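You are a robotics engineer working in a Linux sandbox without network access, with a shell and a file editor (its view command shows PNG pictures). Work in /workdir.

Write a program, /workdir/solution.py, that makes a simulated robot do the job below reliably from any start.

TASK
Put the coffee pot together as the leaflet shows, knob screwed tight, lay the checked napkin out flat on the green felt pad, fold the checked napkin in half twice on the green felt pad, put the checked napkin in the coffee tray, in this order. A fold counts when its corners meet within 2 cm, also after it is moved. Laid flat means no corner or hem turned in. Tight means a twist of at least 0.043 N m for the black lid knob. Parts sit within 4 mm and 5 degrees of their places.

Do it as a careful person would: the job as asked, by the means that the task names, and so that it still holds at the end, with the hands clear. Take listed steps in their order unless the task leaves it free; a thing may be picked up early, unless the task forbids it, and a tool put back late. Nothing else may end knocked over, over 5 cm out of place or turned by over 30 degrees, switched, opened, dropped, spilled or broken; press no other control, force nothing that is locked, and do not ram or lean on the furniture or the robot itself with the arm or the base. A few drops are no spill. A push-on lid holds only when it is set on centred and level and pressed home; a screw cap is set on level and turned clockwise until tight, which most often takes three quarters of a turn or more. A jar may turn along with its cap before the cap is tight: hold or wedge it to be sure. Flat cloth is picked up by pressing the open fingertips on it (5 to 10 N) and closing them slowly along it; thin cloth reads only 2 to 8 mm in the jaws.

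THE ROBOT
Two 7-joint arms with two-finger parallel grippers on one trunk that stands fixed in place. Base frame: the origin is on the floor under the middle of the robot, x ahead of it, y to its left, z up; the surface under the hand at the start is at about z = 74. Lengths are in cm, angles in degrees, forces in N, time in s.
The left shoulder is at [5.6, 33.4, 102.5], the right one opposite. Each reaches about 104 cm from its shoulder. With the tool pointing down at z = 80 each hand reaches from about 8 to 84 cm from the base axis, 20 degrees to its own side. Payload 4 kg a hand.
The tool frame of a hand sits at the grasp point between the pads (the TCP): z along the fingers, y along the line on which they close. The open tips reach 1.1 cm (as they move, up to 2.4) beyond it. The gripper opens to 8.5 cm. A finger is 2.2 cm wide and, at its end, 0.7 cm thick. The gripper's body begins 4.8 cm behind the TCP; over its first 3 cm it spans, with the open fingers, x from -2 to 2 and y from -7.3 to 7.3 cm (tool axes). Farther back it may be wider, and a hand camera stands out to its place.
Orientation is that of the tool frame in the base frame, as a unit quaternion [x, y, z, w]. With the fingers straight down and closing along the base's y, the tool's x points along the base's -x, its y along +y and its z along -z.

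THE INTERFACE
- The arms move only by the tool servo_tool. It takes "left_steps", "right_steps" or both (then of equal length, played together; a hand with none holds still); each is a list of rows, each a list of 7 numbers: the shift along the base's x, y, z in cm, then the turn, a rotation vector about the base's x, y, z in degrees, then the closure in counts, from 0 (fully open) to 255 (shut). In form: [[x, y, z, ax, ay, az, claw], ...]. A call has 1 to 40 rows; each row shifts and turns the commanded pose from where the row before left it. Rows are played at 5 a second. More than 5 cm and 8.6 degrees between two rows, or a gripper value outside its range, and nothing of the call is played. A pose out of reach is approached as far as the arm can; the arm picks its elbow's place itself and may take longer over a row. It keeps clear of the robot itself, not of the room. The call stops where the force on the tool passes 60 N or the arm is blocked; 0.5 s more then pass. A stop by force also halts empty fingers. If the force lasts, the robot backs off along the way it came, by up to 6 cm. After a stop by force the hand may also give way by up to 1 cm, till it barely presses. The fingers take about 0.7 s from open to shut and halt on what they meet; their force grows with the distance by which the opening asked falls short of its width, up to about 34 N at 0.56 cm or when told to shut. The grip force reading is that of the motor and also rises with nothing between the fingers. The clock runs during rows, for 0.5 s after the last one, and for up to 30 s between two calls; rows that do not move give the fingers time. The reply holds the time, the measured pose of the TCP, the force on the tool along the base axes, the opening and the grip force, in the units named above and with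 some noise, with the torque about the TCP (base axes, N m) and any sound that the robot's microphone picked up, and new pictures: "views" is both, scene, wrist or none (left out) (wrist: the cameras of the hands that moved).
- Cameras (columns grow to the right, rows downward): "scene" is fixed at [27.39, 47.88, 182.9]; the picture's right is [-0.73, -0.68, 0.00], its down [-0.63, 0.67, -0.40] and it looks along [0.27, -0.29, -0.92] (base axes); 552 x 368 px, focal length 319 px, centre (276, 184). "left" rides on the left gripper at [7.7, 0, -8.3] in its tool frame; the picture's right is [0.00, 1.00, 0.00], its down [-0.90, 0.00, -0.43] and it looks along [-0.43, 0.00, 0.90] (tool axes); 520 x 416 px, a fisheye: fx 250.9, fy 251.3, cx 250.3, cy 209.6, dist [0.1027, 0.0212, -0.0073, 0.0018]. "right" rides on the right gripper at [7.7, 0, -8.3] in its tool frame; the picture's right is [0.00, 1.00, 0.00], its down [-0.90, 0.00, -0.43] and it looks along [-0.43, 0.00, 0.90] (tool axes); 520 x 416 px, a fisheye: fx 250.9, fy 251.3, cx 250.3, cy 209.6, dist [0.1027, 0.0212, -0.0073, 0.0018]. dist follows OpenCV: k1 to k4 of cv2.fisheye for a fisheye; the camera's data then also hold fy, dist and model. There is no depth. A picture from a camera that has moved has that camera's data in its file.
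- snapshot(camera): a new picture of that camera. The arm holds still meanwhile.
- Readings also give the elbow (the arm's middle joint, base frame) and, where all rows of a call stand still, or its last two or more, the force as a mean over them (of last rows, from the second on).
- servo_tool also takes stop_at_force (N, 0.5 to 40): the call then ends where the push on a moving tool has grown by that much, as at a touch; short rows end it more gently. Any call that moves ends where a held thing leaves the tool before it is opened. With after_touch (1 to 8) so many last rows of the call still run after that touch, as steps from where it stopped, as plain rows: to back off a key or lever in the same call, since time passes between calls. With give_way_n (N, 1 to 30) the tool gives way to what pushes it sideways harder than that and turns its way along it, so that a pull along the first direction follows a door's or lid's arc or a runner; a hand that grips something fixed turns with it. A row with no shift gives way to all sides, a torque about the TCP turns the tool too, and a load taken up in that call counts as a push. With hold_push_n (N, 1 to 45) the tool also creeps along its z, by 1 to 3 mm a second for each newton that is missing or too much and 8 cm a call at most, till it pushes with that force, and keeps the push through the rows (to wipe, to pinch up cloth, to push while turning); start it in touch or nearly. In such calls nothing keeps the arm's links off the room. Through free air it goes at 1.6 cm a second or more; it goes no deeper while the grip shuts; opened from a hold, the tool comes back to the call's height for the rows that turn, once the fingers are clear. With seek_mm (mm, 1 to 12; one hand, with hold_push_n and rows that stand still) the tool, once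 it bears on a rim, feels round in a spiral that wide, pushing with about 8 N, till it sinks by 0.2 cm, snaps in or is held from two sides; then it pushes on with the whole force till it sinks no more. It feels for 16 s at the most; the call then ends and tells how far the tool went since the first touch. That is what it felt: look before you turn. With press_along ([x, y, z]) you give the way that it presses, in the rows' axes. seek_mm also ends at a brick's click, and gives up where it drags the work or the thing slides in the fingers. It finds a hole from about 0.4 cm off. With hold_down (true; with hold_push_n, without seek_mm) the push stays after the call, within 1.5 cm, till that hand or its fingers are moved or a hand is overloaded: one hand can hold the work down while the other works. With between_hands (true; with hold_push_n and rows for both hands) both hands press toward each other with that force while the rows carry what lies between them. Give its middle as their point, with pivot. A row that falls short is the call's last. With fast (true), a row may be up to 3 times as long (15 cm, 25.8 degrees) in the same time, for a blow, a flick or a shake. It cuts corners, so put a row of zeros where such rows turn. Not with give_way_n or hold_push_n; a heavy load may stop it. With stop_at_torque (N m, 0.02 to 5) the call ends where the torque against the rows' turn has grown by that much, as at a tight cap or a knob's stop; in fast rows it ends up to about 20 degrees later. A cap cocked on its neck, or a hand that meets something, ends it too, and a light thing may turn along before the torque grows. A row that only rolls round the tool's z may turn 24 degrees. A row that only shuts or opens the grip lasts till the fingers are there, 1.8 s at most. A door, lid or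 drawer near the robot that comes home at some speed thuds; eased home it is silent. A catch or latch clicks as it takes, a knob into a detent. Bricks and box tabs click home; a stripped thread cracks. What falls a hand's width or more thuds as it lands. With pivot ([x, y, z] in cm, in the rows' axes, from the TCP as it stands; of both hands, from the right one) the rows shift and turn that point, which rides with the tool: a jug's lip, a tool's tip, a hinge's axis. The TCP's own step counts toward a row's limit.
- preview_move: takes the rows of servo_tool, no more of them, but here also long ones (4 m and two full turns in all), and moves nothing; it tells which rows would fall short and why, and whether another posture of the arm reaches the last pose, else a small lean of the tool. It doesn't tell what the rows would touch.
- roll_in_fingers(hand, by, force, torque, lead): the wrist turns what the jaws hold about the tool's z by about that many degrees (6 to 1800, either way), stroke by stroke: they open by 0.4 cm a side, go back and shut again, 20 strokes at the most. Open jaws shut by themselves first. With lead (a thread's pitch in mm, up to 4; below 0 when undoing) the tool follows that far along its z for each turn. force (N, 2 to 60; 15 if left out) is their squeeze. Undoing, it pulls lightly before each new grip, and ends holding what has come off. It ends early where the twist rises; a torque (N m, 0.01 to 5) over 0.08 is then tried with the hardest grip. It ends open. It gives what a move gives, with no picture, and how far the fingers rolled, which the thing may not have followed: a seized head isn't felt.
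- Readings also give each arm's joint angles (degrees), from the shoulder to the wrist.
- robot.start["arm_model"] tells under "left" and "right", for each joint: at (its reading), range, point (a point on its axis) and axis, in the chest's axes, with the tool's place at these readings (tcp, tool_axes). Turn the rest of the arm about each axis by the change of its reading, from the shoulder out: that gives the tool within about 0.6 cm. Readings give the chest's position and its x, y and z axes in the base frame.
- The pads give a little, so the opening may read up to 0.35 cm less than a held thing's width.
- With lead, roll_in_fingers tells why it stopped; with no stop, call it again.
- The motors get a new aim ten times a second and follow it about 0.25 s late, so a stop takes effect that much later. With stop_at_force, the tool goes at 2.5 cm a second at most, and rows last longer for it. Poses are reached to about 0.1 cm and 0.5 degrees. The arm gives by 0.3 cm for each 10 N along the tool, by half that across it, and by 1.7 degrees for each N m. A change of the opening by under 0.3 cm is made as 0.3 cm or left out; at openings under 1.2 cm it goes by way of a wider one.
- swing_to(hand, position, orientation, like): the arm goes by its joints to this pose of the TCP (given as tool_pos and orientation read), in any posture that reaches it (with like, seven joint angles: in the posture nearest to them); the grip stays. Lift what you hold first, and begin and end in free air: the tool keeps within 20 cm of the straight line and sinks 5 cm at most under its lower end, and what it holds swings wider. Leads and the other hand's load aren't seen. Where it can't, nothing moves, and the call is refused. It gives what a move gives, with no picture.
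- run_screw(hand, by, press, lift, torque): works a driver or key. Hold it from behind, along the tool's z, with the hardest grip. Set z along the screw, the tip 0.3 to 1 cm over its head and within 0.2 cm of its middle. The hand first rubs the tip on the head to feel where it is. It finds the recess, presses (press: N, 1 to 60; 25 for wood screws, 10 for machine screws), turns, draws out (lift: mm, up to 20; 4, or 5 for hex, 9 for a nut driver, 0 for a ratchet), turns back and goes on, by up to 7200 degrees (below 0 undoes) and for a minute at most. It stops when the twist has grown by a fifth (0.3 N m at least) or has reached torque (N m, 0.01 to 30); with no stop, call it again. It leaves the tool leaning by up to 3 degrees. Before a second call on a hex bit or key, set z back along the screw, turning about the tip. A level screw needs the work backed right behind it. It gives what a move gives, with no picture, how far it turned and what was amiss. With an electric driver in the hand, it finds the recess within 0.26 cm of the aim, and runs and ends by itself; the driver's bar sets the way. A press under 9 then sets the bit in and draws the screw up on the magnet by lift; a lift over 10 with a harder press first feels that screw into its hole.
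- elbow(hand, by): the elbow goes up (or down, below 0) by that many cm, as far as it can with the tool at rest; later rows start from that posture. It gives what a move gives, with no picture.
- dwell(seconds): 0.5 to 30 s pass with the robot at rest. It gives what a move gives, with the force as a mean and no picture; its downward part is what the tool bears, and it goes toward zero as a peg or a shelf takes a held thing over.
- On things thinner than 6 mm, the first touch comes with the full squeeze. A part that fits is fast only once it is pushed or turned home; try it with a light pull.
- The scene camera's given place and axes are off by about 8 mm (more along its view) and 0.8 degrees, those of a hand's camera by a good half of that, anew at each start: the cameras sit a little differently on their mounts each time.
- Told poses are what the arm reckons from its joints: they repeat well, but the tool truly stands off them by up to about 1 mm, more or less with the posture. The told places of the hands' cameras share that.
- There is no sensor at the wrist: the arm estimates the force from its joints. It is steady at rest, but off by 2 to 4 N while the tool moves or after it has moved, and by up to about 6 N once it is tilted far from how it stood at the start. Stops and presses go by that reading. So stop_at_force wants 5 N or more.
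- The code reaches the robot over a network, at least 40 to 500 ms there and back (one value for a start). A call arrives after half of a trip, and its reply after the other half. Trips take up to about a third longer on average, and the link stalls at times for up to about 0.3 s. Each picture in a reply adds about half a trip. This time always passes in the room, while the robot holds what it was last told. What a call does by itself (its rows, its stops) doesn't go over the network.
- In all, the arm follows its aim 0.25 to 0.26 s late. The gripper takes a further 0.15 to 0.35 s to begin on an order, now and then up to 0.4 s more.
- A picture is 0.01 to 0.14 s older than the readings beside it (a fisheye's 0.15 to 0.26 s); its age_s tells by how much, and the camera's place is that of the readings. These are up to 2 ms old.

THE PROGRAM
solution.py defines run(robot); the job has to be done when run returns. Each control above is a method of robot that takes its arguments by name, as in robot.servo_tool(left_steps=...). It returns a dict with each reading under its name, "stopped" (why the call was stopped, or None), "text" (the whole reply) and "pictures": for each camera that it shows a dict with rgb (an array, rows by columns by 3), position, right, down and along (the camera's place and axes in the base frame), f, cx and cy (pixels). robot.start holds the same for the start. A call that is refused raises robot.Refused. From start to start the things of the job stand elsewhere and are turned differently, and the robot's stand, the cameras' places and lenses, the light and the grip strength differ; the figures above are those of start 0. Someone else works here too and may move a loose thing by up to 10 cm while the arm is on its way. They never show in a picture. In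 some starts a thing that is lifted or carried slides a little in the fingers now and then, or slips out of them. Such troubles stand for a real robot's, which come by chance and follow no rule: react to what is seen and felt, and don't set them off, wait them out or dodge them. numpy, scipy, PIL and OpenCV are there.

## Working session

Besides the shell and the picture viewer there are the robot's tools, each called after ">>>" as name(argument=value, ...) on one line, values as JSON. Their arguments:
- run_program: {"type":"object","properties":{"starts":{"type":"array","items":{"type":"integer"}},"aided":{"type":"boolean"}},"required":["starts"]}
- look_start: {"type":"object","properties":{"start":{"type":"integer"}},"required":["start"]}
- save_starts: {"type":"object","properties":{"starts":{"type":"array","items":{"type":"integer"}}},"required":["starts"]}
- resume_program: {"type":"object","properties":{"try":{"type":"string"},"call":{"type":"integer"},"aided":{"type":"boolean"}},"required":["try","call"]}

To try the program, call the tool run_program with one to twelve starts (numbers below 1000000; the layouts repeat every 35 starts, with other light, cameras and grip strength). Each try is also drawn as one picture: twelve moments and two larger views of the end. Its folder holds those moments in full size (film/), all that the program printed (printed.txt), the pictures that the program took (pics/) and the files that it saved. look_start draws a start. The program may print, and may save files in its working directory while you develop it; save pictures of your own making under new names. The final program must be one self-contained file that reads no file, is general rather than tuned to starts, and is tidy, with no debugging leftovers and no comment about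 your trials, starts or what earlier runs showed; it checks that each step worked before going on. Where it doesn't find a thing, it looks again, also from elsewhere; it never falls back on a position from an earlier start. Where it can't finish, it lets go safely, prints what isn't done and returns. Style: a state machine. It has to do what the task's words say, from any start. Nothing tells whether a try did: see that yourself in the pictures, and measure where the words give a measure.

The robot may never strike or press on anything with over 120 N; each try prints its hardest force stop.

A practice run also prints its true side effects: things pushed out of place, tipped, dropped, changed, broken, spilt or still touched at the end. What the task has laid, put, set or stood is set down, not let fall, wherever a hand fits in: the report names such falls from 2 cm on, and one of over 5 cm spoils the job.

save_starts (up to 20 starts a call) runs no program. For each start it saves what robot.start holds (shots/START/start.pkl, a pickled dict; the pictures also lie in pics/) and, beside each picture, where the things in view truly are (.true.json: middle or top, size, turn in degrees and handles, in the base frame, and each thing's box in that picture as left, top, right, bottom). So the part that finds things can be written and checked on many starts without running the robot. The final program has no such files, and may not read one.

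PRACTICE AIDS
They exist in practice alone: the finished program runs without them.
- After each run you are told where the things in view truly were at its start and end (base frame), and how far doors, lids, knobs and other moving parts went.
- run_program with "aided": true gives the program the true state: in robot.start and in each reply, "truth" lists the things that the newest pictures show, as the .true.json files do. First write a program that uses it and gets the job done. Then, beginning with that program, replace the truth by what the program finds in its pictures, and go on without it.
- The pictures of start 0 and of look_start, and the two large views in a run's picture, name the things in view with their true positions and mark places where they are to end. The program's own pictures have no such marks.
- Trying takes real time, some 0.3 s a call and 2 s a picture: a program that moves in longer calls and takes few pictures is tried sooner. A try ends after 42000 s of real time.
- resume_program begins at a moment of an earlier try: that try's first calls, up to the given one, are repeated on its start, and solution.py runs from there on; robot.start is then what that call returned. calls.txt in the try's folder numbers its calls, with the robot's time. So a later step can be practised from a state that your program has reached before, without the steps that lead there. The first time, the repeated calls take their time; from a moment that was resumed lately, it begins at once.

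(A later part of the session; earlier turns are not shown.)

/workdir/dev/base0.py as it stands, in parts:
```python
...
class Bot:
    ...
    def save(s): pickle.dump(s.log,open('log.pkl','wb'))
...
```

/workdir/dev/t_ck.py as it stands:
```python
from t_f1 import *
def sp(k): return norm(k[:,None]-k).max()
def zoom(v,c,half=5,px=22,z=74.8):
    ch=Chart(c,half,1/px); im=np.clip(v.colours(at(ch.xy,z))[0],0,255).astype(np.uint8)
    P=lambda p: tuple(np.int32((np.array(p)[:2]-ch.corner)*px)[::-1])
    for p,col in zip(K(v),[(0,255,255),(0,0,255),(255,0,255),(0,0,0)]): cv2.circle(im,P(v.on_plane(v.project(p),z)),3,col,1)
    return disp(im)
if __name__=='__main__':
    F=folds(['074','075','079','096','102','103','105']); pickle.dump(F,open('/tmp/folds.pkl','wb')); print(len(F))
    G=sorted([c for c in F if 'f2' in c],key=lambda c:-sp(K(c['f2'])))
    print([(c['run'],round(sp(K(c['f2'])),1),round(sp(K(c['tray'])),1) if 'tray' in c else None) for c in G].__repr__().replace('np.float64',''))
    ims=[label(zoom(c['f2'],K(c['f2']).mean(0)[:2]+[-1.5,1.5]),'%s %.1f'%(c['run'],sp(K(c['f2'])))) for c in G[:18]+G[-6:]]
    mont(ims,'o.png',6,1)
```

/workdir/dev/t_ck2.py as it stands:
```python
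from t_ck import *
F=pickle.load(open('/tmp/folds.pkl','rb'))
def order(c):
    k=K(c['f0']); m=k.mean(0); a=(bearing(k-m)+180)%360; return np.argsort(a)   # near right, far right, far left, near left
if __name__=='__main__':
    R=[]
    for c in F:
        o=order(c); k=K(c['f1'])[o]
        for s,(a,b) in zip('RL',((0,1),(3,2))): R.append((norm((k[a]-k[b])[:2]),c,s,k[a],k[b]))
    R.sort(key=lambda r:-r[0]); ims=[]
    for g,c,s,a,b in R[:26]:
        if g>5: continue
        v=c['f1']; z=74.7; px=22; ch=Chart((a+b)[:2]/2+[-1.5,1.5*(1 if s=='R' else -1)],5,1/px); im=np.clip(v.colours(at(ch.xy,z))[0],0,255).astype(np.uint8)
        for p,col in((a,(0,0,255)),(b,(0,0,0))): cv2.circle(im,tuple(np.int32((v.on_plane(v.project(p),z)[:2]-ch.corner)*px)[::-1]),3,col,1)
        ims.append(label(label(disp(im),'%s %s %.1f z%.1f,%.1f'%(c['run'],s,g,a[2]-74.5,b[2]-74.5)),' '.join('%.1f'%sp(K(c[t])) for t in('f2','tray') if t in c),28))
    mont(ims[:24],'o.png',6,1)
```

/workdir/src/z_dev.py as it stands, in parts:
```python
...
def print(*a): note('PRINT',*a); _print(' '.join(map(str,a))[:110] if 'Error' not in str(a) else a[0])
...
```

View /workdir/runs/108_start284/film.png

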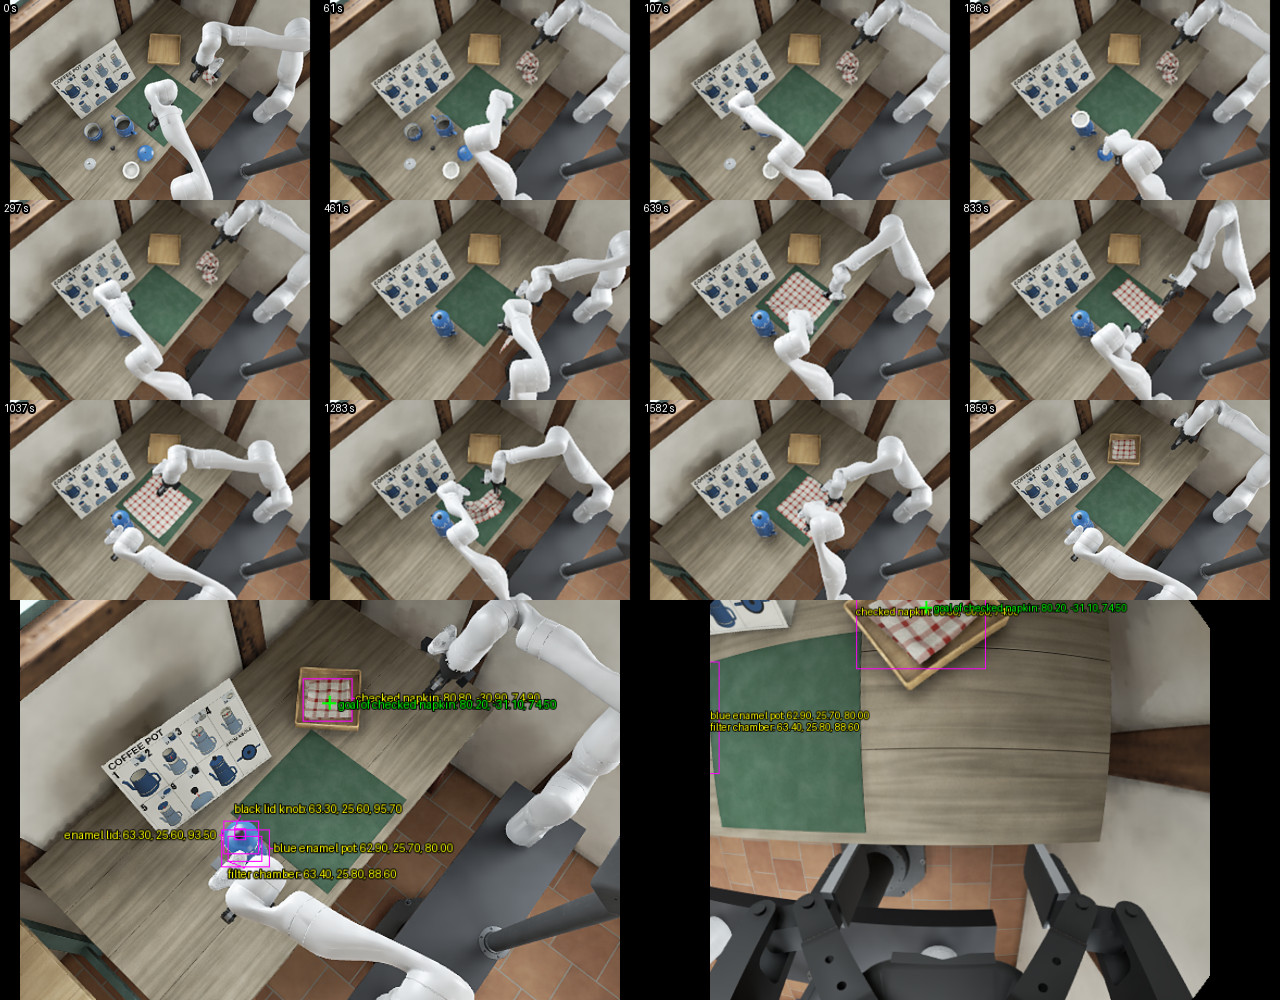

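```bash
cd /workdir && cat src/o_fold.py src/y_run.py
```

```text
NEAR, FAR = [3, 0], [2, 1]  # the left and right corners of a Quadrangle's ends
JAWS_OUT = 1.2  # from the table's edge to the middle of the jaws
CREEP = ((0.1, 0.2), (0.3, 0.25))  # by which the upper layers of each fold go on, ahead and to the left, as they settle


def side_goal(arm, tips, lean, flip, gap=SHUT, toe=0.0):
    """The goal with the fingertips there, pointing inward from the arm's own side.

    flip rolls the jaws away from the robot, and toe turns the fingers away from it.
    """
    axes = turn(UP * arm.side * toe) @ attitude(arm.side * flip, (0, -arm.side * lean))
    return Goal(tips - tip_length(gap) * axes[:, 2], axes, gap)


def carried(points, marks, moved):
    """Where two points go when the two marks that they belong to are moved."""
    return Rectangle(moved, bearing(moved[0] - moved[1]) - bearing(marks[0] - marks[1]), None).place(points - marks)


class EdgeWork(ClothWork):
    """Slides the napkin's near end just over the table's edge, where the jaws can take its corners by their faces.

    The napkin has been folded so many times. Its end overhangs by so much, and the fingertips reach in by bite.
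    """

    patience = 16
    folds, bite = 0, 2.3

    def __init__(self, rig, leeway):
        super().__init__(rig)
        self.hands, self.leeway = rig.arms, leeway
        self.cloth = self.shape = self.ends = None
        self.turned = self.folds == 0

    @property
    def length(self):
        return SIDE / 2 if self.folds == 2 else SIDE

    @property
    def overhang(self):
        """More layers need more of it, and droop less. After a miss it is varied."""
        return (1.1, 1.7, 2.2)[self.folds] + (0, 0.35, -0.35)[self.visits["recover"]]

    @property
    def piece(self):
        """The Rectangle that stands on the near corners."""
        left, right = self.ends
        yaw = float(wrap(bearing(left - right) - 90))
        return Rectangle((left + right + self.length * heading(yaw)) / 2, yaw, np.array([self.length, norm(left - right)]))

    def measure(self):
        self.cloth = self.look_at_cloth()
        self.shape = self.cloth.quadrangle()
        self.ends = self.shape.corners[NEAR]

    def check_size(self, folds, lengthwise):
        report("FOLD%d" % folds, self.shape)
        wanted = SIDE / np.array([(1, 1), (1, 2) if lengthwise else (2, 1), (2, 2)][folds])
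        if np.abs(self.shape.hems - np.tile(wanted * 1.015, 2)).max() > 2 or self.shape.waviness > 2:
            raise Spoilt("the napkin does not lie as it should after %d folds" % folds)

    def follow(self, views, end, expected, reach):
        """Where the two corners of one end have got to since the piece was measured, by the pattern near them."""
        corners = self.shape.corners[end]
        marks = Rectangle(corners, self.shape.yaw, None).place(np.array([(8, 4), (-4, 4), (-4, -4), (8, -4)])[end])
        moved = [find_again(self.cloth.view, view, at(mark, PAD_TOP + 0.12 * 2 ** self.folds), guess, reach)[0]
                 for view, mark, guess in zip(views, marks, carried(marks, corners, expected))]
        return carried(corners, marks, np.array(moved))

    def slide(self, *poses):
        """Moves the piece through the poses: folded by the spread fingers of one hand, whole by two hands at its leading end."""
        if self.folds:
            self.shove(poses, {self.rig.right: [0.5, 0]}, 8.4, -90 * (self.folds == 1))
        else:
            lead = 8 if poses[-1][0] > poses[0][0] + 1 else -8
            self.shove(poses, {arm: [lead, 10 * arm.side] for arm in self.rig.arms})
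        self.room.napkin = np.array(poses[-1][:2])

    def at_edge(self, *stations):
        """Paths that take the lower fingertips through the stations.

        A station is: out from the table's edge, in from the cloth's side, height, gap and toe.
        """
        def goal(arm, side, out, inside, height, gap, toe):
            lower = side_goal(arm, at(self.pad.place([TABLE_EDGE - out, side - arm.side * inside]), TABLE + height), 55, 0, gap, toe)
            return lower._replace(pos=lower.pos + arm.side * gap / 2 * lower.axes[:, 1])

        sides = dict(zip(self.rig.arms, (self.ends - self.pad.centre) @ self.pad.axes[1]))
        return {arm: [goal(arm, sides[arm], *station) for station in stations] for arm in self.hands}

    # The states.

    def begin(self):
        return self.assess

    def recover(self):
        following = super().recover()
        if self.visits["recover"] > 2:
            raise Spoilt("the napkin's end cannot be taken")
        return following

    def assess(self):
        self.measure()
        if self.turned and self.pad.beyond(self.ends).max() > 0:
            return self.draw_back
        self.check_size(self.folds, self.turned)
        return self.slide_to_edge if self.turned else self.quarter_turn

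    def draw_back(self):
        self.slide(*([*self.shape.centre + ahead * self.pad.axes[0], self.shape.yaw] for ahead in (0, 7)))
        return self.assess

    def quarter_turn(self):
        """Turns the piece clockwise, which brings its loose corners to the near right."""
        middle = self.pad.place([-0.5, -0.5])
        self.slide([*self.shape.centre, self.shape.yaw + 90], [*middle, 80], [*middle, -2])
        self.turned = True
        return self.assess

    def slide_to_edge(self):
        centre = self.pad.place([TABLE_EDGE - self.overhang + self.length / 2, (-2.6, -7, -5)[self.folds]])
        ready = Rectangle(centre, self.pad.yaw, self.piece.size)
        for _ in range(3):
            self.slide(*([*piece.centre, piece.yaw] for piece in (self.piece, ready)))
            views = [self.view_napkin()] * 2
            far = self.follow(views, FAR, ready.corners[FAR], 5)
            self.ends = self.follow(views, NEAR, carried(self.shape.corners[NEAR], self.shape.corners[FAR], far), 1.7)
            note("astray", self.ends - ready.corners[NEAR], self.ends, NAP())
            if (np.abs(self.ends - ready.corners[NEAR]) < [0.6 if self.folds else 0.3, 1.5]).all():
                return self.grip_end
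        return self.assess

    def grip_end(self):
        """The lower fingers come up the table's face under the drooping corners, and stroke them outward."""
        rig, droop = self.rig, self.overhang + 0.5
        for arm, (goal,) in self.at_edge((-2, -8, 21, 7.5, 4)).items():
            rig.swing(arm, goal)
        rig.go(self.at_edge((0, -1.8, 3, 7.5, 4)))
        rig.go(self.at_edge((1.9, -1.8, 1, 7.5, 8), (1.7, -1.8, -droop, 7.5, 10), (JAWS_OUT, 3.6, -2.5 - droop, 7.5, 10)), step=1.2, rest=1)
        both(rig, "in", self.hands)
        rig.go(self.at_edge((JAWS_OUT, self.bite + 0.4, -1.6, 6, 6), (JAWS_OUT, self.bite, 0, 2.2, 2)), step=0.3, rest=2)
        both(rig, "up", self.hands)
        for arm, path in reversed(self.at_edge((JAWS_OUT, self.bite, 0, SHUT, 2)).items()):
            rig.go({arm: path}, step=0.6, rest=4)
        both(rig, "shut", self.hands)
        self.check_hold(self.hands)
        return self.carry


class Folding(EdgeWork):
    """Halves the napkin by turning its near end over onto its far end."""

    def __init__(self, rig, leeway, folds):
        self.folds = folds
        super().__init__(rig, leeway)

    def over_piece(self, far, *stations, inside=EdgeWork.bite, gap=SHUT):
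        """Paths that take the near corners through the stations (back from the far corners, height, flip, most lean).

        Where the two ends differ in width, the loose corners of a folded piece, on the right, are the ones to meet.
        """
        left, right = far
        half = self.piece.size[1] / 2
        end = Rectangle(right + half * unit(left - right) if self.folds else (left + right) / 2, bearing(left - right) - 90, None)
        spare = dict(zip(self.hands, TABLE_EDGE - JAWS_OUT - (self.ends - self.pad.centre) @ self.pad.axes[0]))

        def goal(arm, back, height, flip, most):
            tips = at(end.place([-back - spare[arm], arm.side * (half - inside)]) - CREEP[self.folds], PAD_TOP + height)
            options = []
            for lean, short in sorted(itertools.product(range(most, -15, -5), range(0, 60, 10)), key=lambda way: way[1] - way[0]):
                wide = side_goal(arm, tips + [0, arm.side * (inside + 0.5), 0], lean, flip - short)
                options.append((min(self.ease(arm, wide), 90 - arm.posture(wide)[6]), lean, flip - short))
                if options[-1][0] > 0.2:
                    break
            return side_goal(arm, tips, *max(options)[1:], gap)

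        return {arm: [goal(arm, *station) for station in stations] for arm in self.hands}

    # The states.

    def carry(self):
        """The jaws roll with the slope of the cloth, lest it pleat behind them.

        Lifting draws the far end nearer, so on the way down the cameras look where that has come to rest.
        """
        rig, trail = self.rig, (22.3, 20.9)[self.folds]
        far = self.ends + (self.overhang + trail - (2.8, 1)[self.folds]) * self.pad.axes[0]
        self.bear(self.over_piece(far, (trail + 0.5, 5, 20, 60), (trail, 17, 70, 75), (17, 15.2, 90, 75), (13, 13.8, 102, 75),
                                  (9.5, 12.3, 114, 75), (8, 11.4, 140, 60)), step=1.5, rest=2)
        far = self.follow([rig.picture(arm) for arm in rig.arms], FAR, far, 1.9)
        note("TRIAL top", np.array(far), NAP())
        self.room.napkin = np.mean(far, 0) - SIDE / 4 * self.pad.axes[0]
        self.bear(self.over_piece(far, (6, 9.7, 127, 75), (3.3, 6.6, 140, 72), (1.6, 4.2, 152, 66), (0, 1.2, 172, 56)), step=1.0, rest=1)
        both(rig, "down", self.hands)
        self.release(self.hands)
        both(rig, "out", self.hands)
        rig.move(self.over_piece(far, (12, 22, 100, 45), inside=-4, gap=2.8))
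        for arm in rig.arms:
            rig.swing(arm, self.rest_goal(arm))
        return self.check

    def check(self):
        """Layers that miss each other make the piece too long, leave a step in its corner, or shift its pattern."""
        if not self.folds:
            self.room.flat = self.cloth
        self.measure()
        self.check_size(self.folds + 1, False)
        excess = self.shape.hems[::2 - self.folds].max() - SIDE / 2 - (0.85, 1.25)[self.folds]
        step = self.shape.missing[FAR[self.folds:]].max() - (1.15, 0.57)[self.folds]
        behind = setback(self.room.flat, self.cloth, self.shape.corners[1]) - 1.25 if self.folds else 0
        if max(excess, step, behind) > self.leeway:
            raise Spoilt("the corners of the fold do not meet")


class Stowing(EdgeWork):
    """Holds the napkin's four corners together and tows it by them: over the table, over the rim and into the tray."""

    folds, bite = 2, 2.8

    def __init__(self, rig, leeway):
        super().__init__(rig, leeway)
        self.arm = rig.right
        self.hands = [self.arm]
        self.onward = None

    def towing_goal(self, tips, way, most):
        """The goal for towing that way. The jaws lean ahead as far as they can, lest the held corners hang back over the rest."""
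        yaw = min(way + 140, bearing(self.arm.outward(tips)) + 160)
        options = []
        for ahead, aside in sorted(itertools.product(range(most, -30, -5), range(0, 45, 5)), key=lambda lean: abs(lean[1] - 20) / 4 - lean[0]):
            goal = fingertips_at(tips, attitude(yaw, ahead * heading(yaw + 90) - aside * heading(yaw)), SHUT)
            options.append((self.ease(self.arm, goal), goal))
            if options[-1][0] > 0.3:
                break
        return max(options, key=lambda option: option[0])[1]

    def tow_path(self):
        """Goals that swing the napkin round, draw it along a curve into the tray, and lower its corners there.

        The napkin cuts the bend, so the curve ends a little wide of the tray's middle.
        """
        tray, start, onward = self.room.tray, self.piece.centre, self.onward
        end = tray.centre + np.interp(onward, [15, 60], [0.3, 2.0]) * heading(-45)
        controls = np.array([start, start + 10 * heading(-50), end - 22 * heading(onward), end])
        shares = np.linspace(0, 1, 200)[:, None]
        curve = np.array([1, 3, 3, 1]) * shares ** np.arange(4) * (1 - shares) ** np.arange(3, -1, -1) @ controls
        middles, ways = np.r_[[start] * 3, curve[19::15]], np.r_[-110, -85, -60, bearing(np.diff(curve, axis=0))[18::15]]
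        path = []
        for count, (middle, way) in enumerate(zip(middles, ways)):
            tips = middle + np.interp(count, [10, 15], [9, 5.5]) * heading(way)
            height = np.interp(tray.beyond(tips), [4, 14], [np.interp(count, [12, 15], [8.5, 5.5]), 2.5])
            path.append(self.towing_goal(at(tips, TABLE + height), way, max(50 - 5 * count, 20)))
        return path + [self.towing_goal(at(tips + 1.5 * heading(onward), TRAY_FLOOR + 1), onward, 20)]

    # The states.

    def begin(self):
        return self.assess if self.sight_tray(self.room.tray.centre + self.search_shift("begin")) else self.begin

    def carry(self):
        """Brings the left hand's camera to where it keeps the tray in sight, and sets out for one of its diagonals.

        The shorter the way, the more the napkin lags behind the bend.
        """
        tray = self.room.tray
        self.rig.travel(self.rig.left, Goal(at(self.pad.place([-4, 12]), TABLE + 47), attitude(45, (25, -25)), OPEN))
        lag = np.interp(tray.centre[0] - self.pad.centre[0], [15, 27], [8, -8])
        self.onward = wrap(tray.yaw + lag + 20, 90) + 18
        self.turned = False
        self.bear({self.arm: self.tow_path()[:9]}, step=1.5, rest=1)
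        return self.tow

    def tow(self):
        """Goes on by a few stations toward where the tray is now; over the last few the arm hides it."""
        arm, before = self.arm, self.room.tray
        tray = find_tray(self.rig.picture(self.rig.left), before.centre, self.pad, 12, 0.55)
        if tray and norm(tray.centre - before.centre) > 1.5:
            self.room.tray = tray
            self.onward += wrap(tray.yaw - before.yaw, 90)
        *path, last, _ = self.tow_path()
        ahead = [goal for goal in path if norm(goal.pos - last.pos) < norm(arm.pos - last.pos) - 2] + [last]
        arriving = len(ahead) < 6
        self.bear({arm: [Goal(at(arm.pos, max(arm.pos[2], ahead[0].pos[2])))] + ahead[:5 if arriving else 3]}, step=1.5, rest=2)
        self.check_hold([arm])
        return self.lay_down if arriving else self.tow

    def lay_down(self):
        arm, onward = self.arm, self.onward
        watch(self.rig, "towed")
        self.bear({arm: self.tow_path()[-1:]}, step=0.8)
        watch(self.rig, "low")
        outward = unit(heading(onward) + heading(yaw_and_lean(arm.axes)[0] - 90))
        sweep = [(0, 0.3)] * 4 + [(2.5, 0.3), (4, 3), (3, 9)]
        self.bear({arm: [arm.within_reach(Goal(arm.pos + at(ahead * outward, up), arm.axes, 2.0)) for ahead, up in sweep]}, step=0.8)
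        return self.check

    def check(self):
        view = self.view_tray(self.room.tray.centre)
        self.room.tray = tray = find_tray(view, self.room.tray.centre, self.pad, 12, 0.55) or self.room.tray
        cloth = StowedCloth(view, tray.centre, self.room)
        shape = cloth.quadrangle()
        leading = np.argmax(shape.corners @ heading(self.onward))
        step, behind = shape.missing[leading] - 1.1, setback(self.room.flat, cloth, shape.corners[leading]) - 1.15
        likeness = max(find_again(self.cloth.view, view, at(self.shape.centre, TRAY_FLOOR + 0.5), cloth.centre, 2.5, turned, 6)[1]
                       for turned in range(120, 240, 2))
        c = NAP(); note("TRAY", likeness, norm(c[:, None] - c).max(), c, cloth.area, step, (cloth.centre - tray.centre) @ tray.axes.T, Rectangle.around(cloth.outline))
        if not 0.86 < cloth.area / (SIDE / 2) ** 2 < 1.2 or likeness < 0.75 or max(step, behind) > self.leeway:
            raise Spoilt("the napkin does not lie folded in the tray")


# ---------------------------------------------------------------- the job

class Job(Machine):
    """The steps of the task in their order, each done by a machine of its own."""

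    patience = 8
    DUTIES = ("putting the coffee pot together", "laying the napkin out flat", "folding the napkin twice",
              "putting the napkin in the tray")

    def __init__(self, rig):
        super().__init__(rig)
        self.done = 0

    @property
    def leeway(self):
        """The folds are judged strictly at first, and a little less so with each new attempt."""
        return 0.06 * (self.visits["spread"] - 1)

    def step(self, machine, following, done):
        """Runs a step's machine. A napkin that has come into disorder is laid out anew."""
        try:
            if not machine.run():
                return self.withdraw
        except Spoilt as spoilt:
            print(spoilt)
            self.done = 1
            return self.spread
        self.done = done
        return following

    # The states.

    def begin(self):
        return self.step(Bearings(self.rig), self.assemble, 0)

    def assemble(self):
        return self.step(Assembly(self.rig), self.spread, 1)

    def spread(self):
        return self.step(Spreading(self.rig), self.fold, 2)

    def fold(self):
        return self.step(Folding(self.rig, self.leeway, 0), self.fold_again, 2)

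    def fold_again(self):
        return self.step(Folding(self.rig, self.leeway, 1), self.stow, 3)

    def stow(self):
        return self.step(Stowing(self.rig, self.leeway), self.withdraw, 4)

    def withdraw(self):
        for arm in self.rig.arms:
            self.park(arm)

    def recover(self):
        self.abandon()
        return self.withdraw


def run(robot):
    job = Job(Rig(robot))
    job.run()
    if job.done < len(job.DUTIES):
        print("Not done: %s." % "; ".join(job.DUTIES[job.done:]))
```

```bash
cd /workdir && ls runs/108_start284/pics | tail -12; tail -30 runs/108_start284/calls.txt | cut -c1-200; cat runs/108_start284/pics/$(ls runs/108_start284/pics | grep json | tail -1)
```

```text
724_right.json
724_right.png
731_right.json
731_right.png
737_right.json
737_right.png
745_left.json
745_left.png
747_left.json
747_left.png
752_right.json
752_right.png
661 1770.6 s servo_tool
662 1779.3 s servo_tool
663 1781.2 s servo_tool
664 1782.1 s servo_tool
665 1785.0 s servo_tool
666 1785.2 s snapshot
667 1788.2 s servo_tool
668 1789.4 s servo_tool
669 1794.3 s servo_tool
670 1795.4 s servo_tool
671 1798.4 s servo_tool
672 1798.6 s snapshot
673 1804.8 s swing_to
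674 1806.6 s servo_tool
675 1809.9 s servo_tool
676 1814.8 s servo_tool
677 1816.7 s servo_tool
678 1819.6 s servo_tool
679 1828.4 s servo_tool
680 1828.5 s snapshot
681 1833.1 s servo_tool
682 1833.2 s snapshot
683 1838.7 s servo_tool
684 1840.7 s servo_tool
685 1844.8 s servo_tool
686 1849.7 s servo_tool
687 1849.8 s snapshot
688 1854.3 s servo_tool
689 1856.8 s servo_tool
690 1859.0 s swing_to
{"position": [69.01, -31.04, 112.37], "right": [-0.001, -1.0, 0.001], "down": [-0.9967, 0.0009, -0.0806], "along": [0.0806, -0.0011, -0.9967], "f": 250.9, "cx": 250.3, "cy": 209.6, "fy": 251.3, "dist": [0.1027, 0.0212, -0.0073, 0.0018], "model": "fisheye", "age_s": 0.187}
```

```bash
cd /workdir && python3 - <<'EOF'
from PIL import Image
import os
d='runs/108_start284/pics/'
fs=sorted([f for f in os.listdir(d) if f.endswith('png')],key=lambda f:int(f.split('_')[0]))
print(fs[-10:])
a=Image.open(d+'752_right.png').crop((150,60,350,260)).resize((800,800),Image.BICUBIC)
b=Image.open(d+'724_right.png').crop((150,60,350,260)).resize((800,800),Image.BICUBIC)
o=Image.new('RGB',(1600,800));o.paste(b,(0,0));o.paste(a,(800,0));o.save('/tmp/o1.png')
EOF
cat dev/t_ck10.py; cat dev/t_ck7.py
```

```text
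['711_left.png', '712_right.png', '720_right.png', '722_right.png', '724_right.png', '731_right.png', '737_right.png', '745_left.png', '747_left.png', '752_right.png']
from t_ck2 import *
from types import SimpleNamespace as NS
np.set_printoptions(formatter={'float':lambda x:'%4.1f'%x},linewidth=200)
for c in F:
    if c['run'][:3] not in sys.argv[1:]: continue
    o=order(c); k=K(c['f1'])[o]; s=c['sf1']
    out=[c['run'],'R',(k[0]-k[1])[:2],'L',(k[3]-k[2])[:2],'ex%.2f st%.2f'%(s.hems[::2].max()-15.6,s.missing[1:3].max())]
    flat=NS(view=c['f0'],quadrangle=lambda:c['sf0'])
    if 'f2' in c: s=c['sf2']; k=K(c['f2'])[o]; out+=['| d',(k[0]+k[1]-k[2]-k[3])[:2]/2,'=%.1f ex%.2f st%.2f sb%.2f'%(sp(k),s.hems.max()-15.6,s.missing[1],setback(flat,NS(view=c['f2'],centre=s.centre),s.corners[1]))]
    if 'stray' in c: s=c['stray']; j=np.argmin(norm(s.corners-K(c['tray'])[:,:2].mean(0))); out+=['| =%.1f st%.2f sb%.2f'%(sp(K(c['tray'])),s.missing[j],setback(flat,NS(view=c['tray'],centre=s.centre),s.corners[j]))]
    print(*out)
from t_ck import *
F=pickle.load(open('/tmp/folds.pkl','rb')); F=[c for c in F if c['run'][:3] not in sys.argv[1:]]
for c in folds(sys.argv[1:]):
    for t in('f0','f1','t1','f2','t2','tray'):
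        if t in c:
            v=c[t]
            try:
                cl=(StowedCloth if t=='tray' else Cloth)(v,roomof(v).tray.centre if t=='tray' else np.array(v.truth['checked napkin']['centre'][:2]),roomof(v)); c['s'+t]=cl.quadrangle(); c['o'+t]=cl.outline
            except Exception as e: print(c['run'],t,e)
    F.append(c)
pickle.dump(F,open('/tmp/folds.pkl','wb'))
```

View /tmp/o1.png

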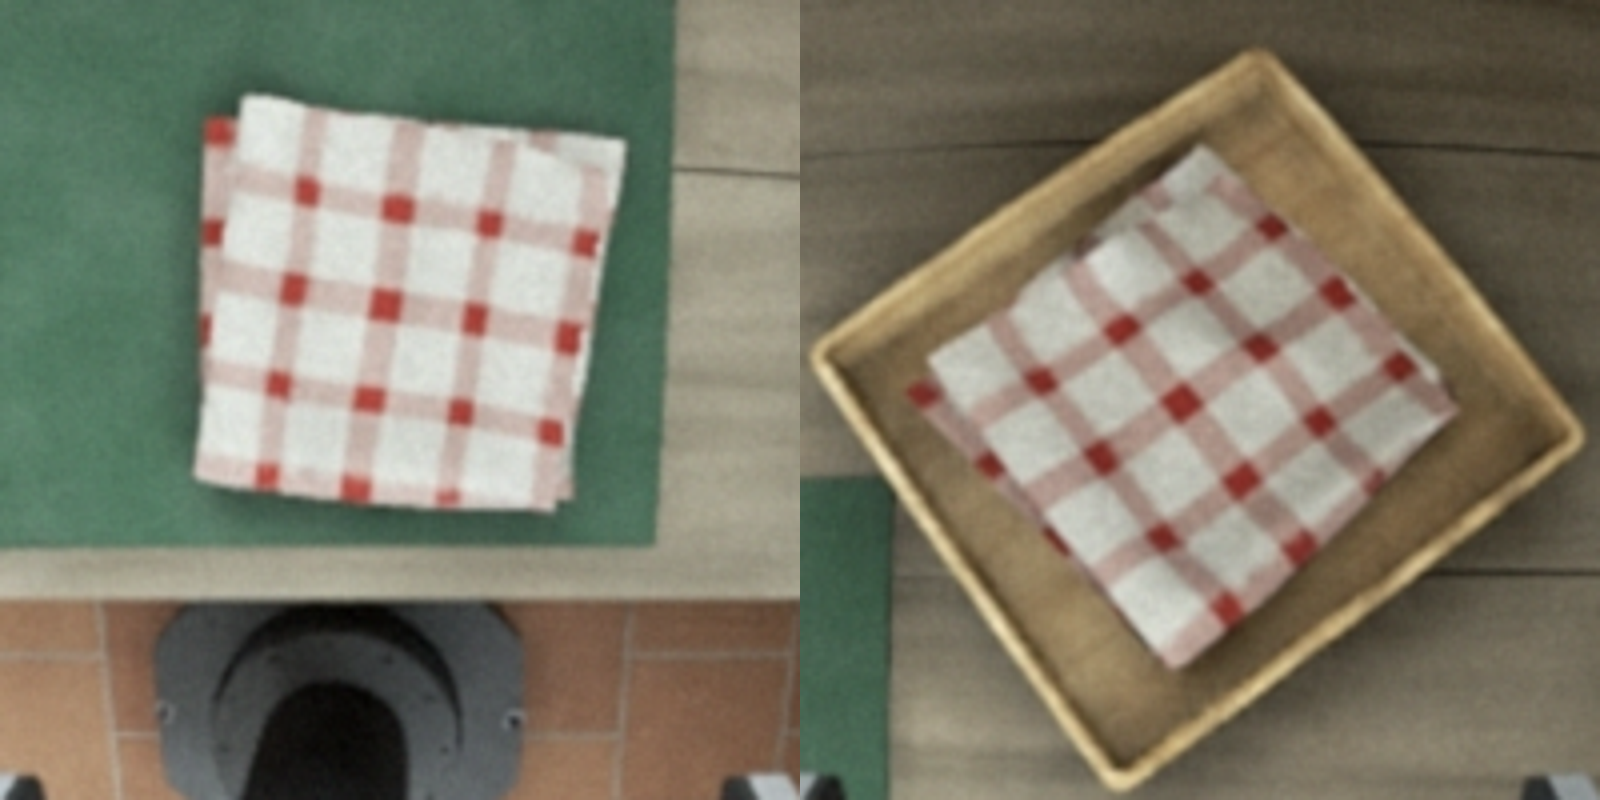

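```bash
cd /workdir/dev && python3 t_ck10.py 105 106 107 2>&1 | cut -c1-170
```

```text
105/175 R [-0.3 -1.3] L [ 1.9 -0.5] ex-0.01 st0.63 | d [-1.5 -1.0] =3.5 ex1.08 st0.39 sb1.47 | =25.3 st0.42 sb2.99
105/175 R [ 0.2  0.1] L [-0.3  0.6] ex-0.03 st0.28 | d [ 0.1  1.0] =1.6 ex0.76 st0.21 sb1.53 | =1.9 st0.65 sb0.95
105/176 R [-0.2 -0.5] L [ 0.5 -0.1] ex0.30 st0.66 | d [-0.2 -0.5] =1.0 ex0.59 st0.32 sb0.31 | =1.5 st0.66 sb0.74
105/178 R [ 0.4  0.3] L [-0.3  0.4] ex0.10 st0.60 | d [ 0.1 -0.8] =1.1 ex0.71 st0.15 sb0.46 | =1.0 st0.99 sb1.05
105/180 R [ 0.2  0.8] L [-0.2  0.9] ex0.08 st0.17 | d [ 0.4  0.0] =1.3 ex0.72 st0.12 sb0.17 | =0.8 st0.60 sb0.27
105/182 R [ 0.0 -0.8] L [ 0.4 -0.2] ex-0.25 st0.19 | d [-0.7 -0.3] =1.4 ex0.83 st0.68 sb1.40
105/182 R [-0.2 -1.0] L [-0.4  0.6] ex-0.31 st0.65 | d [-0.9 -0.8] =1.7 ex0.73 st0.85 sb1.39
105/183 R [-0.1 -0.6] L [-0.1  0.0] ex0.06 st0.36 | d [-0.3  0.2] =1.4 ex0.50 st0.86 sb1.25
105/183 R [-0.1 -0.7] L [ 0.3 -0.1] ex0.00 st0.35 | d [ 0.2  0.9] =1.4 ex0.81 st0.64 sb0.93
105/184 R [ 0.2 -0.6] L [ 0.4  0.1] ex0.29 st0.65 | d [-0.3 -0.2] =0.8 ex0.70 st0.26 sb0.76 | =1.5 st1.03 sb1.29
105/187 R [ 0.6  0.0] L [ 0.9  0.7] ex0.11 st0.17 | d [ 0.2  0.0] =0.8 ex0.27 st0.27 sb0.18 | =1.0 st0.11 sb0.44
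105/188 R [-0.4 -1.7] L [ 0.9 -0.4] ex0.15 st0.53 | d [-0.8 -0.6] =2.3 ex0.56 st0.60 sb1.24 | =2.6 st0.68 sb1.34
105/189 R [ 1.5  0.8] L [-0.1  1.7] ex0.17 st0.51 | d [ 0.2  0.6] =1.9 ex0.38 st0.60 sb1.01
105/189 R [-0.5 -0.7] L [ 0.1 -0.3] ex-0.15 st0.26 | d [-0.6 -0.2] =1.3 ex0.36 st0.42 sb0.98 | =1.8 st0.48 sb1.06
105/190 R [-0.4 -0.6] L [ 0.0  0.7] ex0.20 st0.41 | d [ 0.2  0.8] =1.3 ex0.47 st0.20 sb0.22 | =1.3 st0.32 sb0.44
105/191 R [ 0.2 -0.4] L [ 0.2 -0.6] ex0.32 st0.47 | d [-0.7 -1.0] =1.8 ex1.45 st0.71 sb1.21
105/191 R [ 0.4 -0.2] L [ 0.4  0.0] ex-0.01 st0.31 | d [-0.2 -0.5] =1.1 ex0.60 st0.60 sb0.44 | =1.4 st0.44 sb0.35
106/192 R [ 0.4  0.3] L [-0.5  1.1] ex-0.05 st0.36 | d [ 0.1 -0.4] =1.3 ex0.59 st0.31 sb0.40 | =1.1 st0.92 sb0.49
106/193 R [ 0.0 -0.4] L [-0.3  0.6] ex-0.29 st0.99 | d [-0.6 -0.8] =1.4 ex0.74 st0.69 sb0.94
106/193 R [-0.4 -1.2] L [ 0.1  0.4] ex-0.14 st0.69 | d [-0.5 -0.5] =1.3 ex0.39 st0.32 sb0.71 | =1.6 st0.39 sb1.26
106/193 R [-1.0 -1.6] L [ 0.6 -0.4] ex0.94 st1.30 | d [ 0.1  0.8] =1.7 ex0.50 st0.67 sb0.72 | =2.4 st0.66 sb1.16
106/194 R [-0.1 -0.9] L [ 0.4 -0.1] ex0.05 st0.61 | d [-0.6 -0.0] =1.4 ex0.45 st0.27 sb0.65 | =2.0 st0.70 sb1.25
106/194 R [-0.2 -0.3] L [ 1.1 -0.4] ex0.13 st0.64 | d [-0.8 -1.1] =2.3 ex1.08 st0.73 sb0.99
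106/194 R [-0.4 -0.9] L [-0.3  0.7] ex-0.41 st0.49 | d [-0.2 -0.3] =1.2 ex0.48 st0.75 sb0.87 | =1.4 st0.69 sb0.93
106/210 R [ 0.0 -0.5] L [-0.1  0.4] ex0.02 st0.47 | d [ 0.2 -0.1] =0.4 ex0.27 st0.03 sb0.27 | =0.8 st0.26 sb0.35
106/211 R [ 0.0 -0.1] L [ 0.6  0.5] ex-0.11 st0.30 | d [ 0.1 -0.2] =0.9 ex0.22 st0.21 sb0.29 | =0.9 st0.46 sb0.49
106/212 R [ 0.9  0.4] L [-0.2  2.0] ex0.44 st0.70 | d [ 0.6  0.5] =1.9 ex0.53 st0.32 sb1.01 | =1.0 st0.31 sb1.03
106/213 R [ 0.4 -0.4] L [ 0.0  0.4] ex0.12 st0.61 | d [ 0.1 -0.5] =1.2 ex0.55 st0.16 sb0.17 | =1.4 st0.51 sb0.26
106/214 R [ 0.3 -0.4] L [-0.3  0.5] ex-0.11 st0.42 | d [ 0.5  0.2] =1.0 ex0.79 st0.25 sb0.14 | =0.9 st0.23 sb2.42
106/214 R [-0.6 -0.7] L [ 0.2  0.3] ex-0.07 st0.27 | d [-0.4 -0.5] =1.2 ex0.82 st0.71 sb0.75
106/214 R [-0.4 -0.3] L [ 0.4  0.3] ex-0.07 st0.66 | d [ 0.2  0.1] =1.3 ex0.63 st0.73 sb0.45 | =1.2 st0.75 sb0.55
106/215 R [ 0.7  0.0] L [-0.2  0.4] ex-0.07 st0.16 | d [ 0.5  0.5] =0.9 ex0.19 st0.12 sb0.45 | =1.0 st0.43 sb0.53
106/216 R [ 0.4 -0.9] L [ 0.1 -0.7] ex0.32 st0.46 | d [-0.4 -0.6] =1.4 ex0.75 st0.34 sb0.79 | =1.8 st0.66 sb1.09
106/217 R [ 0.4 -0.3] L [ 0.2  0.6] ex0.27 st0.23 | d [ 0.1 -0.3] =1.2 ex0.62 st0.24 sb0.23 | =1.1 st0.46 sb0.28
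106/218 R [ 0.0  0.0] L [ 0.8 -0.8] ex0.72 st0.82 | d [-0.7 -1.3] =2.8 ex1.11 st0.87 sb1.45
106/218 R [-0.2 -0.2] L [ 1.0 -0.2] ex0.17 st0.29 | d [ 0.3 -0.7] =1.2 ex0.73 st0.46 sb0.16 | =1.3 st0.74 sb0.37
107/245 R [ 0.2  0.3] L [ 0.0  0.9] ex0.34 st0.49 | d [ 0.4  0.5] =1.2 ex0.82 st0.48 sb0.70 | =0.8 st0.51 sb0.03
107/247 R [ 0.3 -0.9] L [ 0.5 -0.5] ex0.43 st0.91 | d [-0.4 -0.8] =1.7 ex0.67 st0.31 sb1.06 | =2.4 st0.83 sb1.26
107/247 R [ 0.0 -1.0] L [ 1.7 -0.4] ex0.32 st0.74 | d [ 0.1 -0.1] =2.2 ex0.74 st0.82 sb1.07
107/247 R [-0.3 -0.5] L [ 0.2  0.6] ex-0.03 st0.13 | d [ 0.8  0.8] =1.5 ex0.65 st0.45 sb0.55 | =1.1 st0.17 sb0.00
107/249 R [ 1.0  0.7] L [-0.3  0.8] ex0.03 st0.78 | d [ 1.1  0.2] =2.1 ex0.75 st0.66 sb1.07
107/249 R [ 1.4  1.3] L [-0.7  0.5] ex0.07 st1.32
107/249 R [ 0.1  0.0] L [ 0.0  1.0] ex-0.17 st0.39 | d [ 0.7  0.8] =1.4 ex0.46 st0.74 sb0.54 | =0.8 st0.57 sb0.00
107/250 R [ 0.7 -0.3] L [ 0.1 -0.4] ex0.47 st0.36 | d [ 0.2  0.7] =1.4 ex0.54 st0.35 sb1.16
107/250 R [ 0.7 -0.4] L [-0.8  0.4] ex-0.05 st0.62 | d [ 0.1  0.7] =1.5 ex0.31 st0.41 sb0.59 | =1.1 st0.36 sb0.68
107/251 R [ 0.0  0.4] L [-0.6  0.8] ex0.27 st0.71
107/251 R [-0.2 -0.2] L [-0.1  0.9] ex-0.11 st0.39 | d [ 0.7  0.1] =1.3 ex0.56 st0.25 sb0.27 | =1.2 st0.48 sb0.56
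107/253 R [ 0.1 -0.8] L [-0.2  0.6] ex0.27 st0.33 | d [ 0.1 -1.1] =1.3 ex1.06 st0.24 sb0.57 | =1.4 st0.52 sb0.73
107/256 R [-0.2 -0.9] L [ 0.1 -0.2] ex0.07 st0.57 | d [-0.1  0.2] =1.1 ex0.30 st0.51 sb0.81 | =1.9 st0.39 sb0.97
107/258 R [ 3.0  0.2] L [-0.1  1.1] ex0.80 st0.45 | d [ 1.1  1.9] =3.9 ex2.10 st0.60 sb3.14
107/258 R [ 0.4 -0.4] L [-0.2  0.4] ex0.06 st0.56 | d [ 1.0  1.2] =1.9 ex1.22 st1.06 sb1.33
107/258 R [ 0.4  0.2] L [-0.4  0.2] ex0.32 st0.34 | d [ 0.9  0.3] =1.9 ex0.50 st0.38 sb2.40
107/260 R [-0.1 -0.5] L [ 1.1  0.0] ex-0.20 st0.40 | d [-0.2 -0.5] =1.3 ex0.50 st0.62 sb0.45
107/260 R [ 0.0 -0.2] L [-0.3  0.9] ex-0.41 st0.45 | d [ 0.8 -0.3] =1.2 ex0.09 st0.33 sb0.16 | =1.0 st0.13 sb0.06
107/262 R [ 1.5  0.0] L [ 0.2  1.3] ex0.29 st0.37 | d [-5.2  4.8] =15.0 ex1.24 st0.55 sb2.38
107/262 R [ 0.0 -0.6] L [-0.1  0.0] ex0.15 st0.51 | d [ 0.3 -0.2] =0.7 ex0.40 st0.41 sb0.44 | =1.0 st0.26 sb0.45
107/263 R [-0.1 -0.5] L [ 0.0  0.2] ex-0.37 st0.19 | d [-0.1 -0.1] =0.4 ex0.24 st0.24 sb0.06 | =0.9 st0.49 sb0.23
107/264 R [-0.4 -0.9] L [ 0.8  0.2] ex0.29 st0.32 | d [-0.6 -0.6] =1.3 ex0.63 st0.29 sb0.93 | =1.6 st0.91 sb0.84
```

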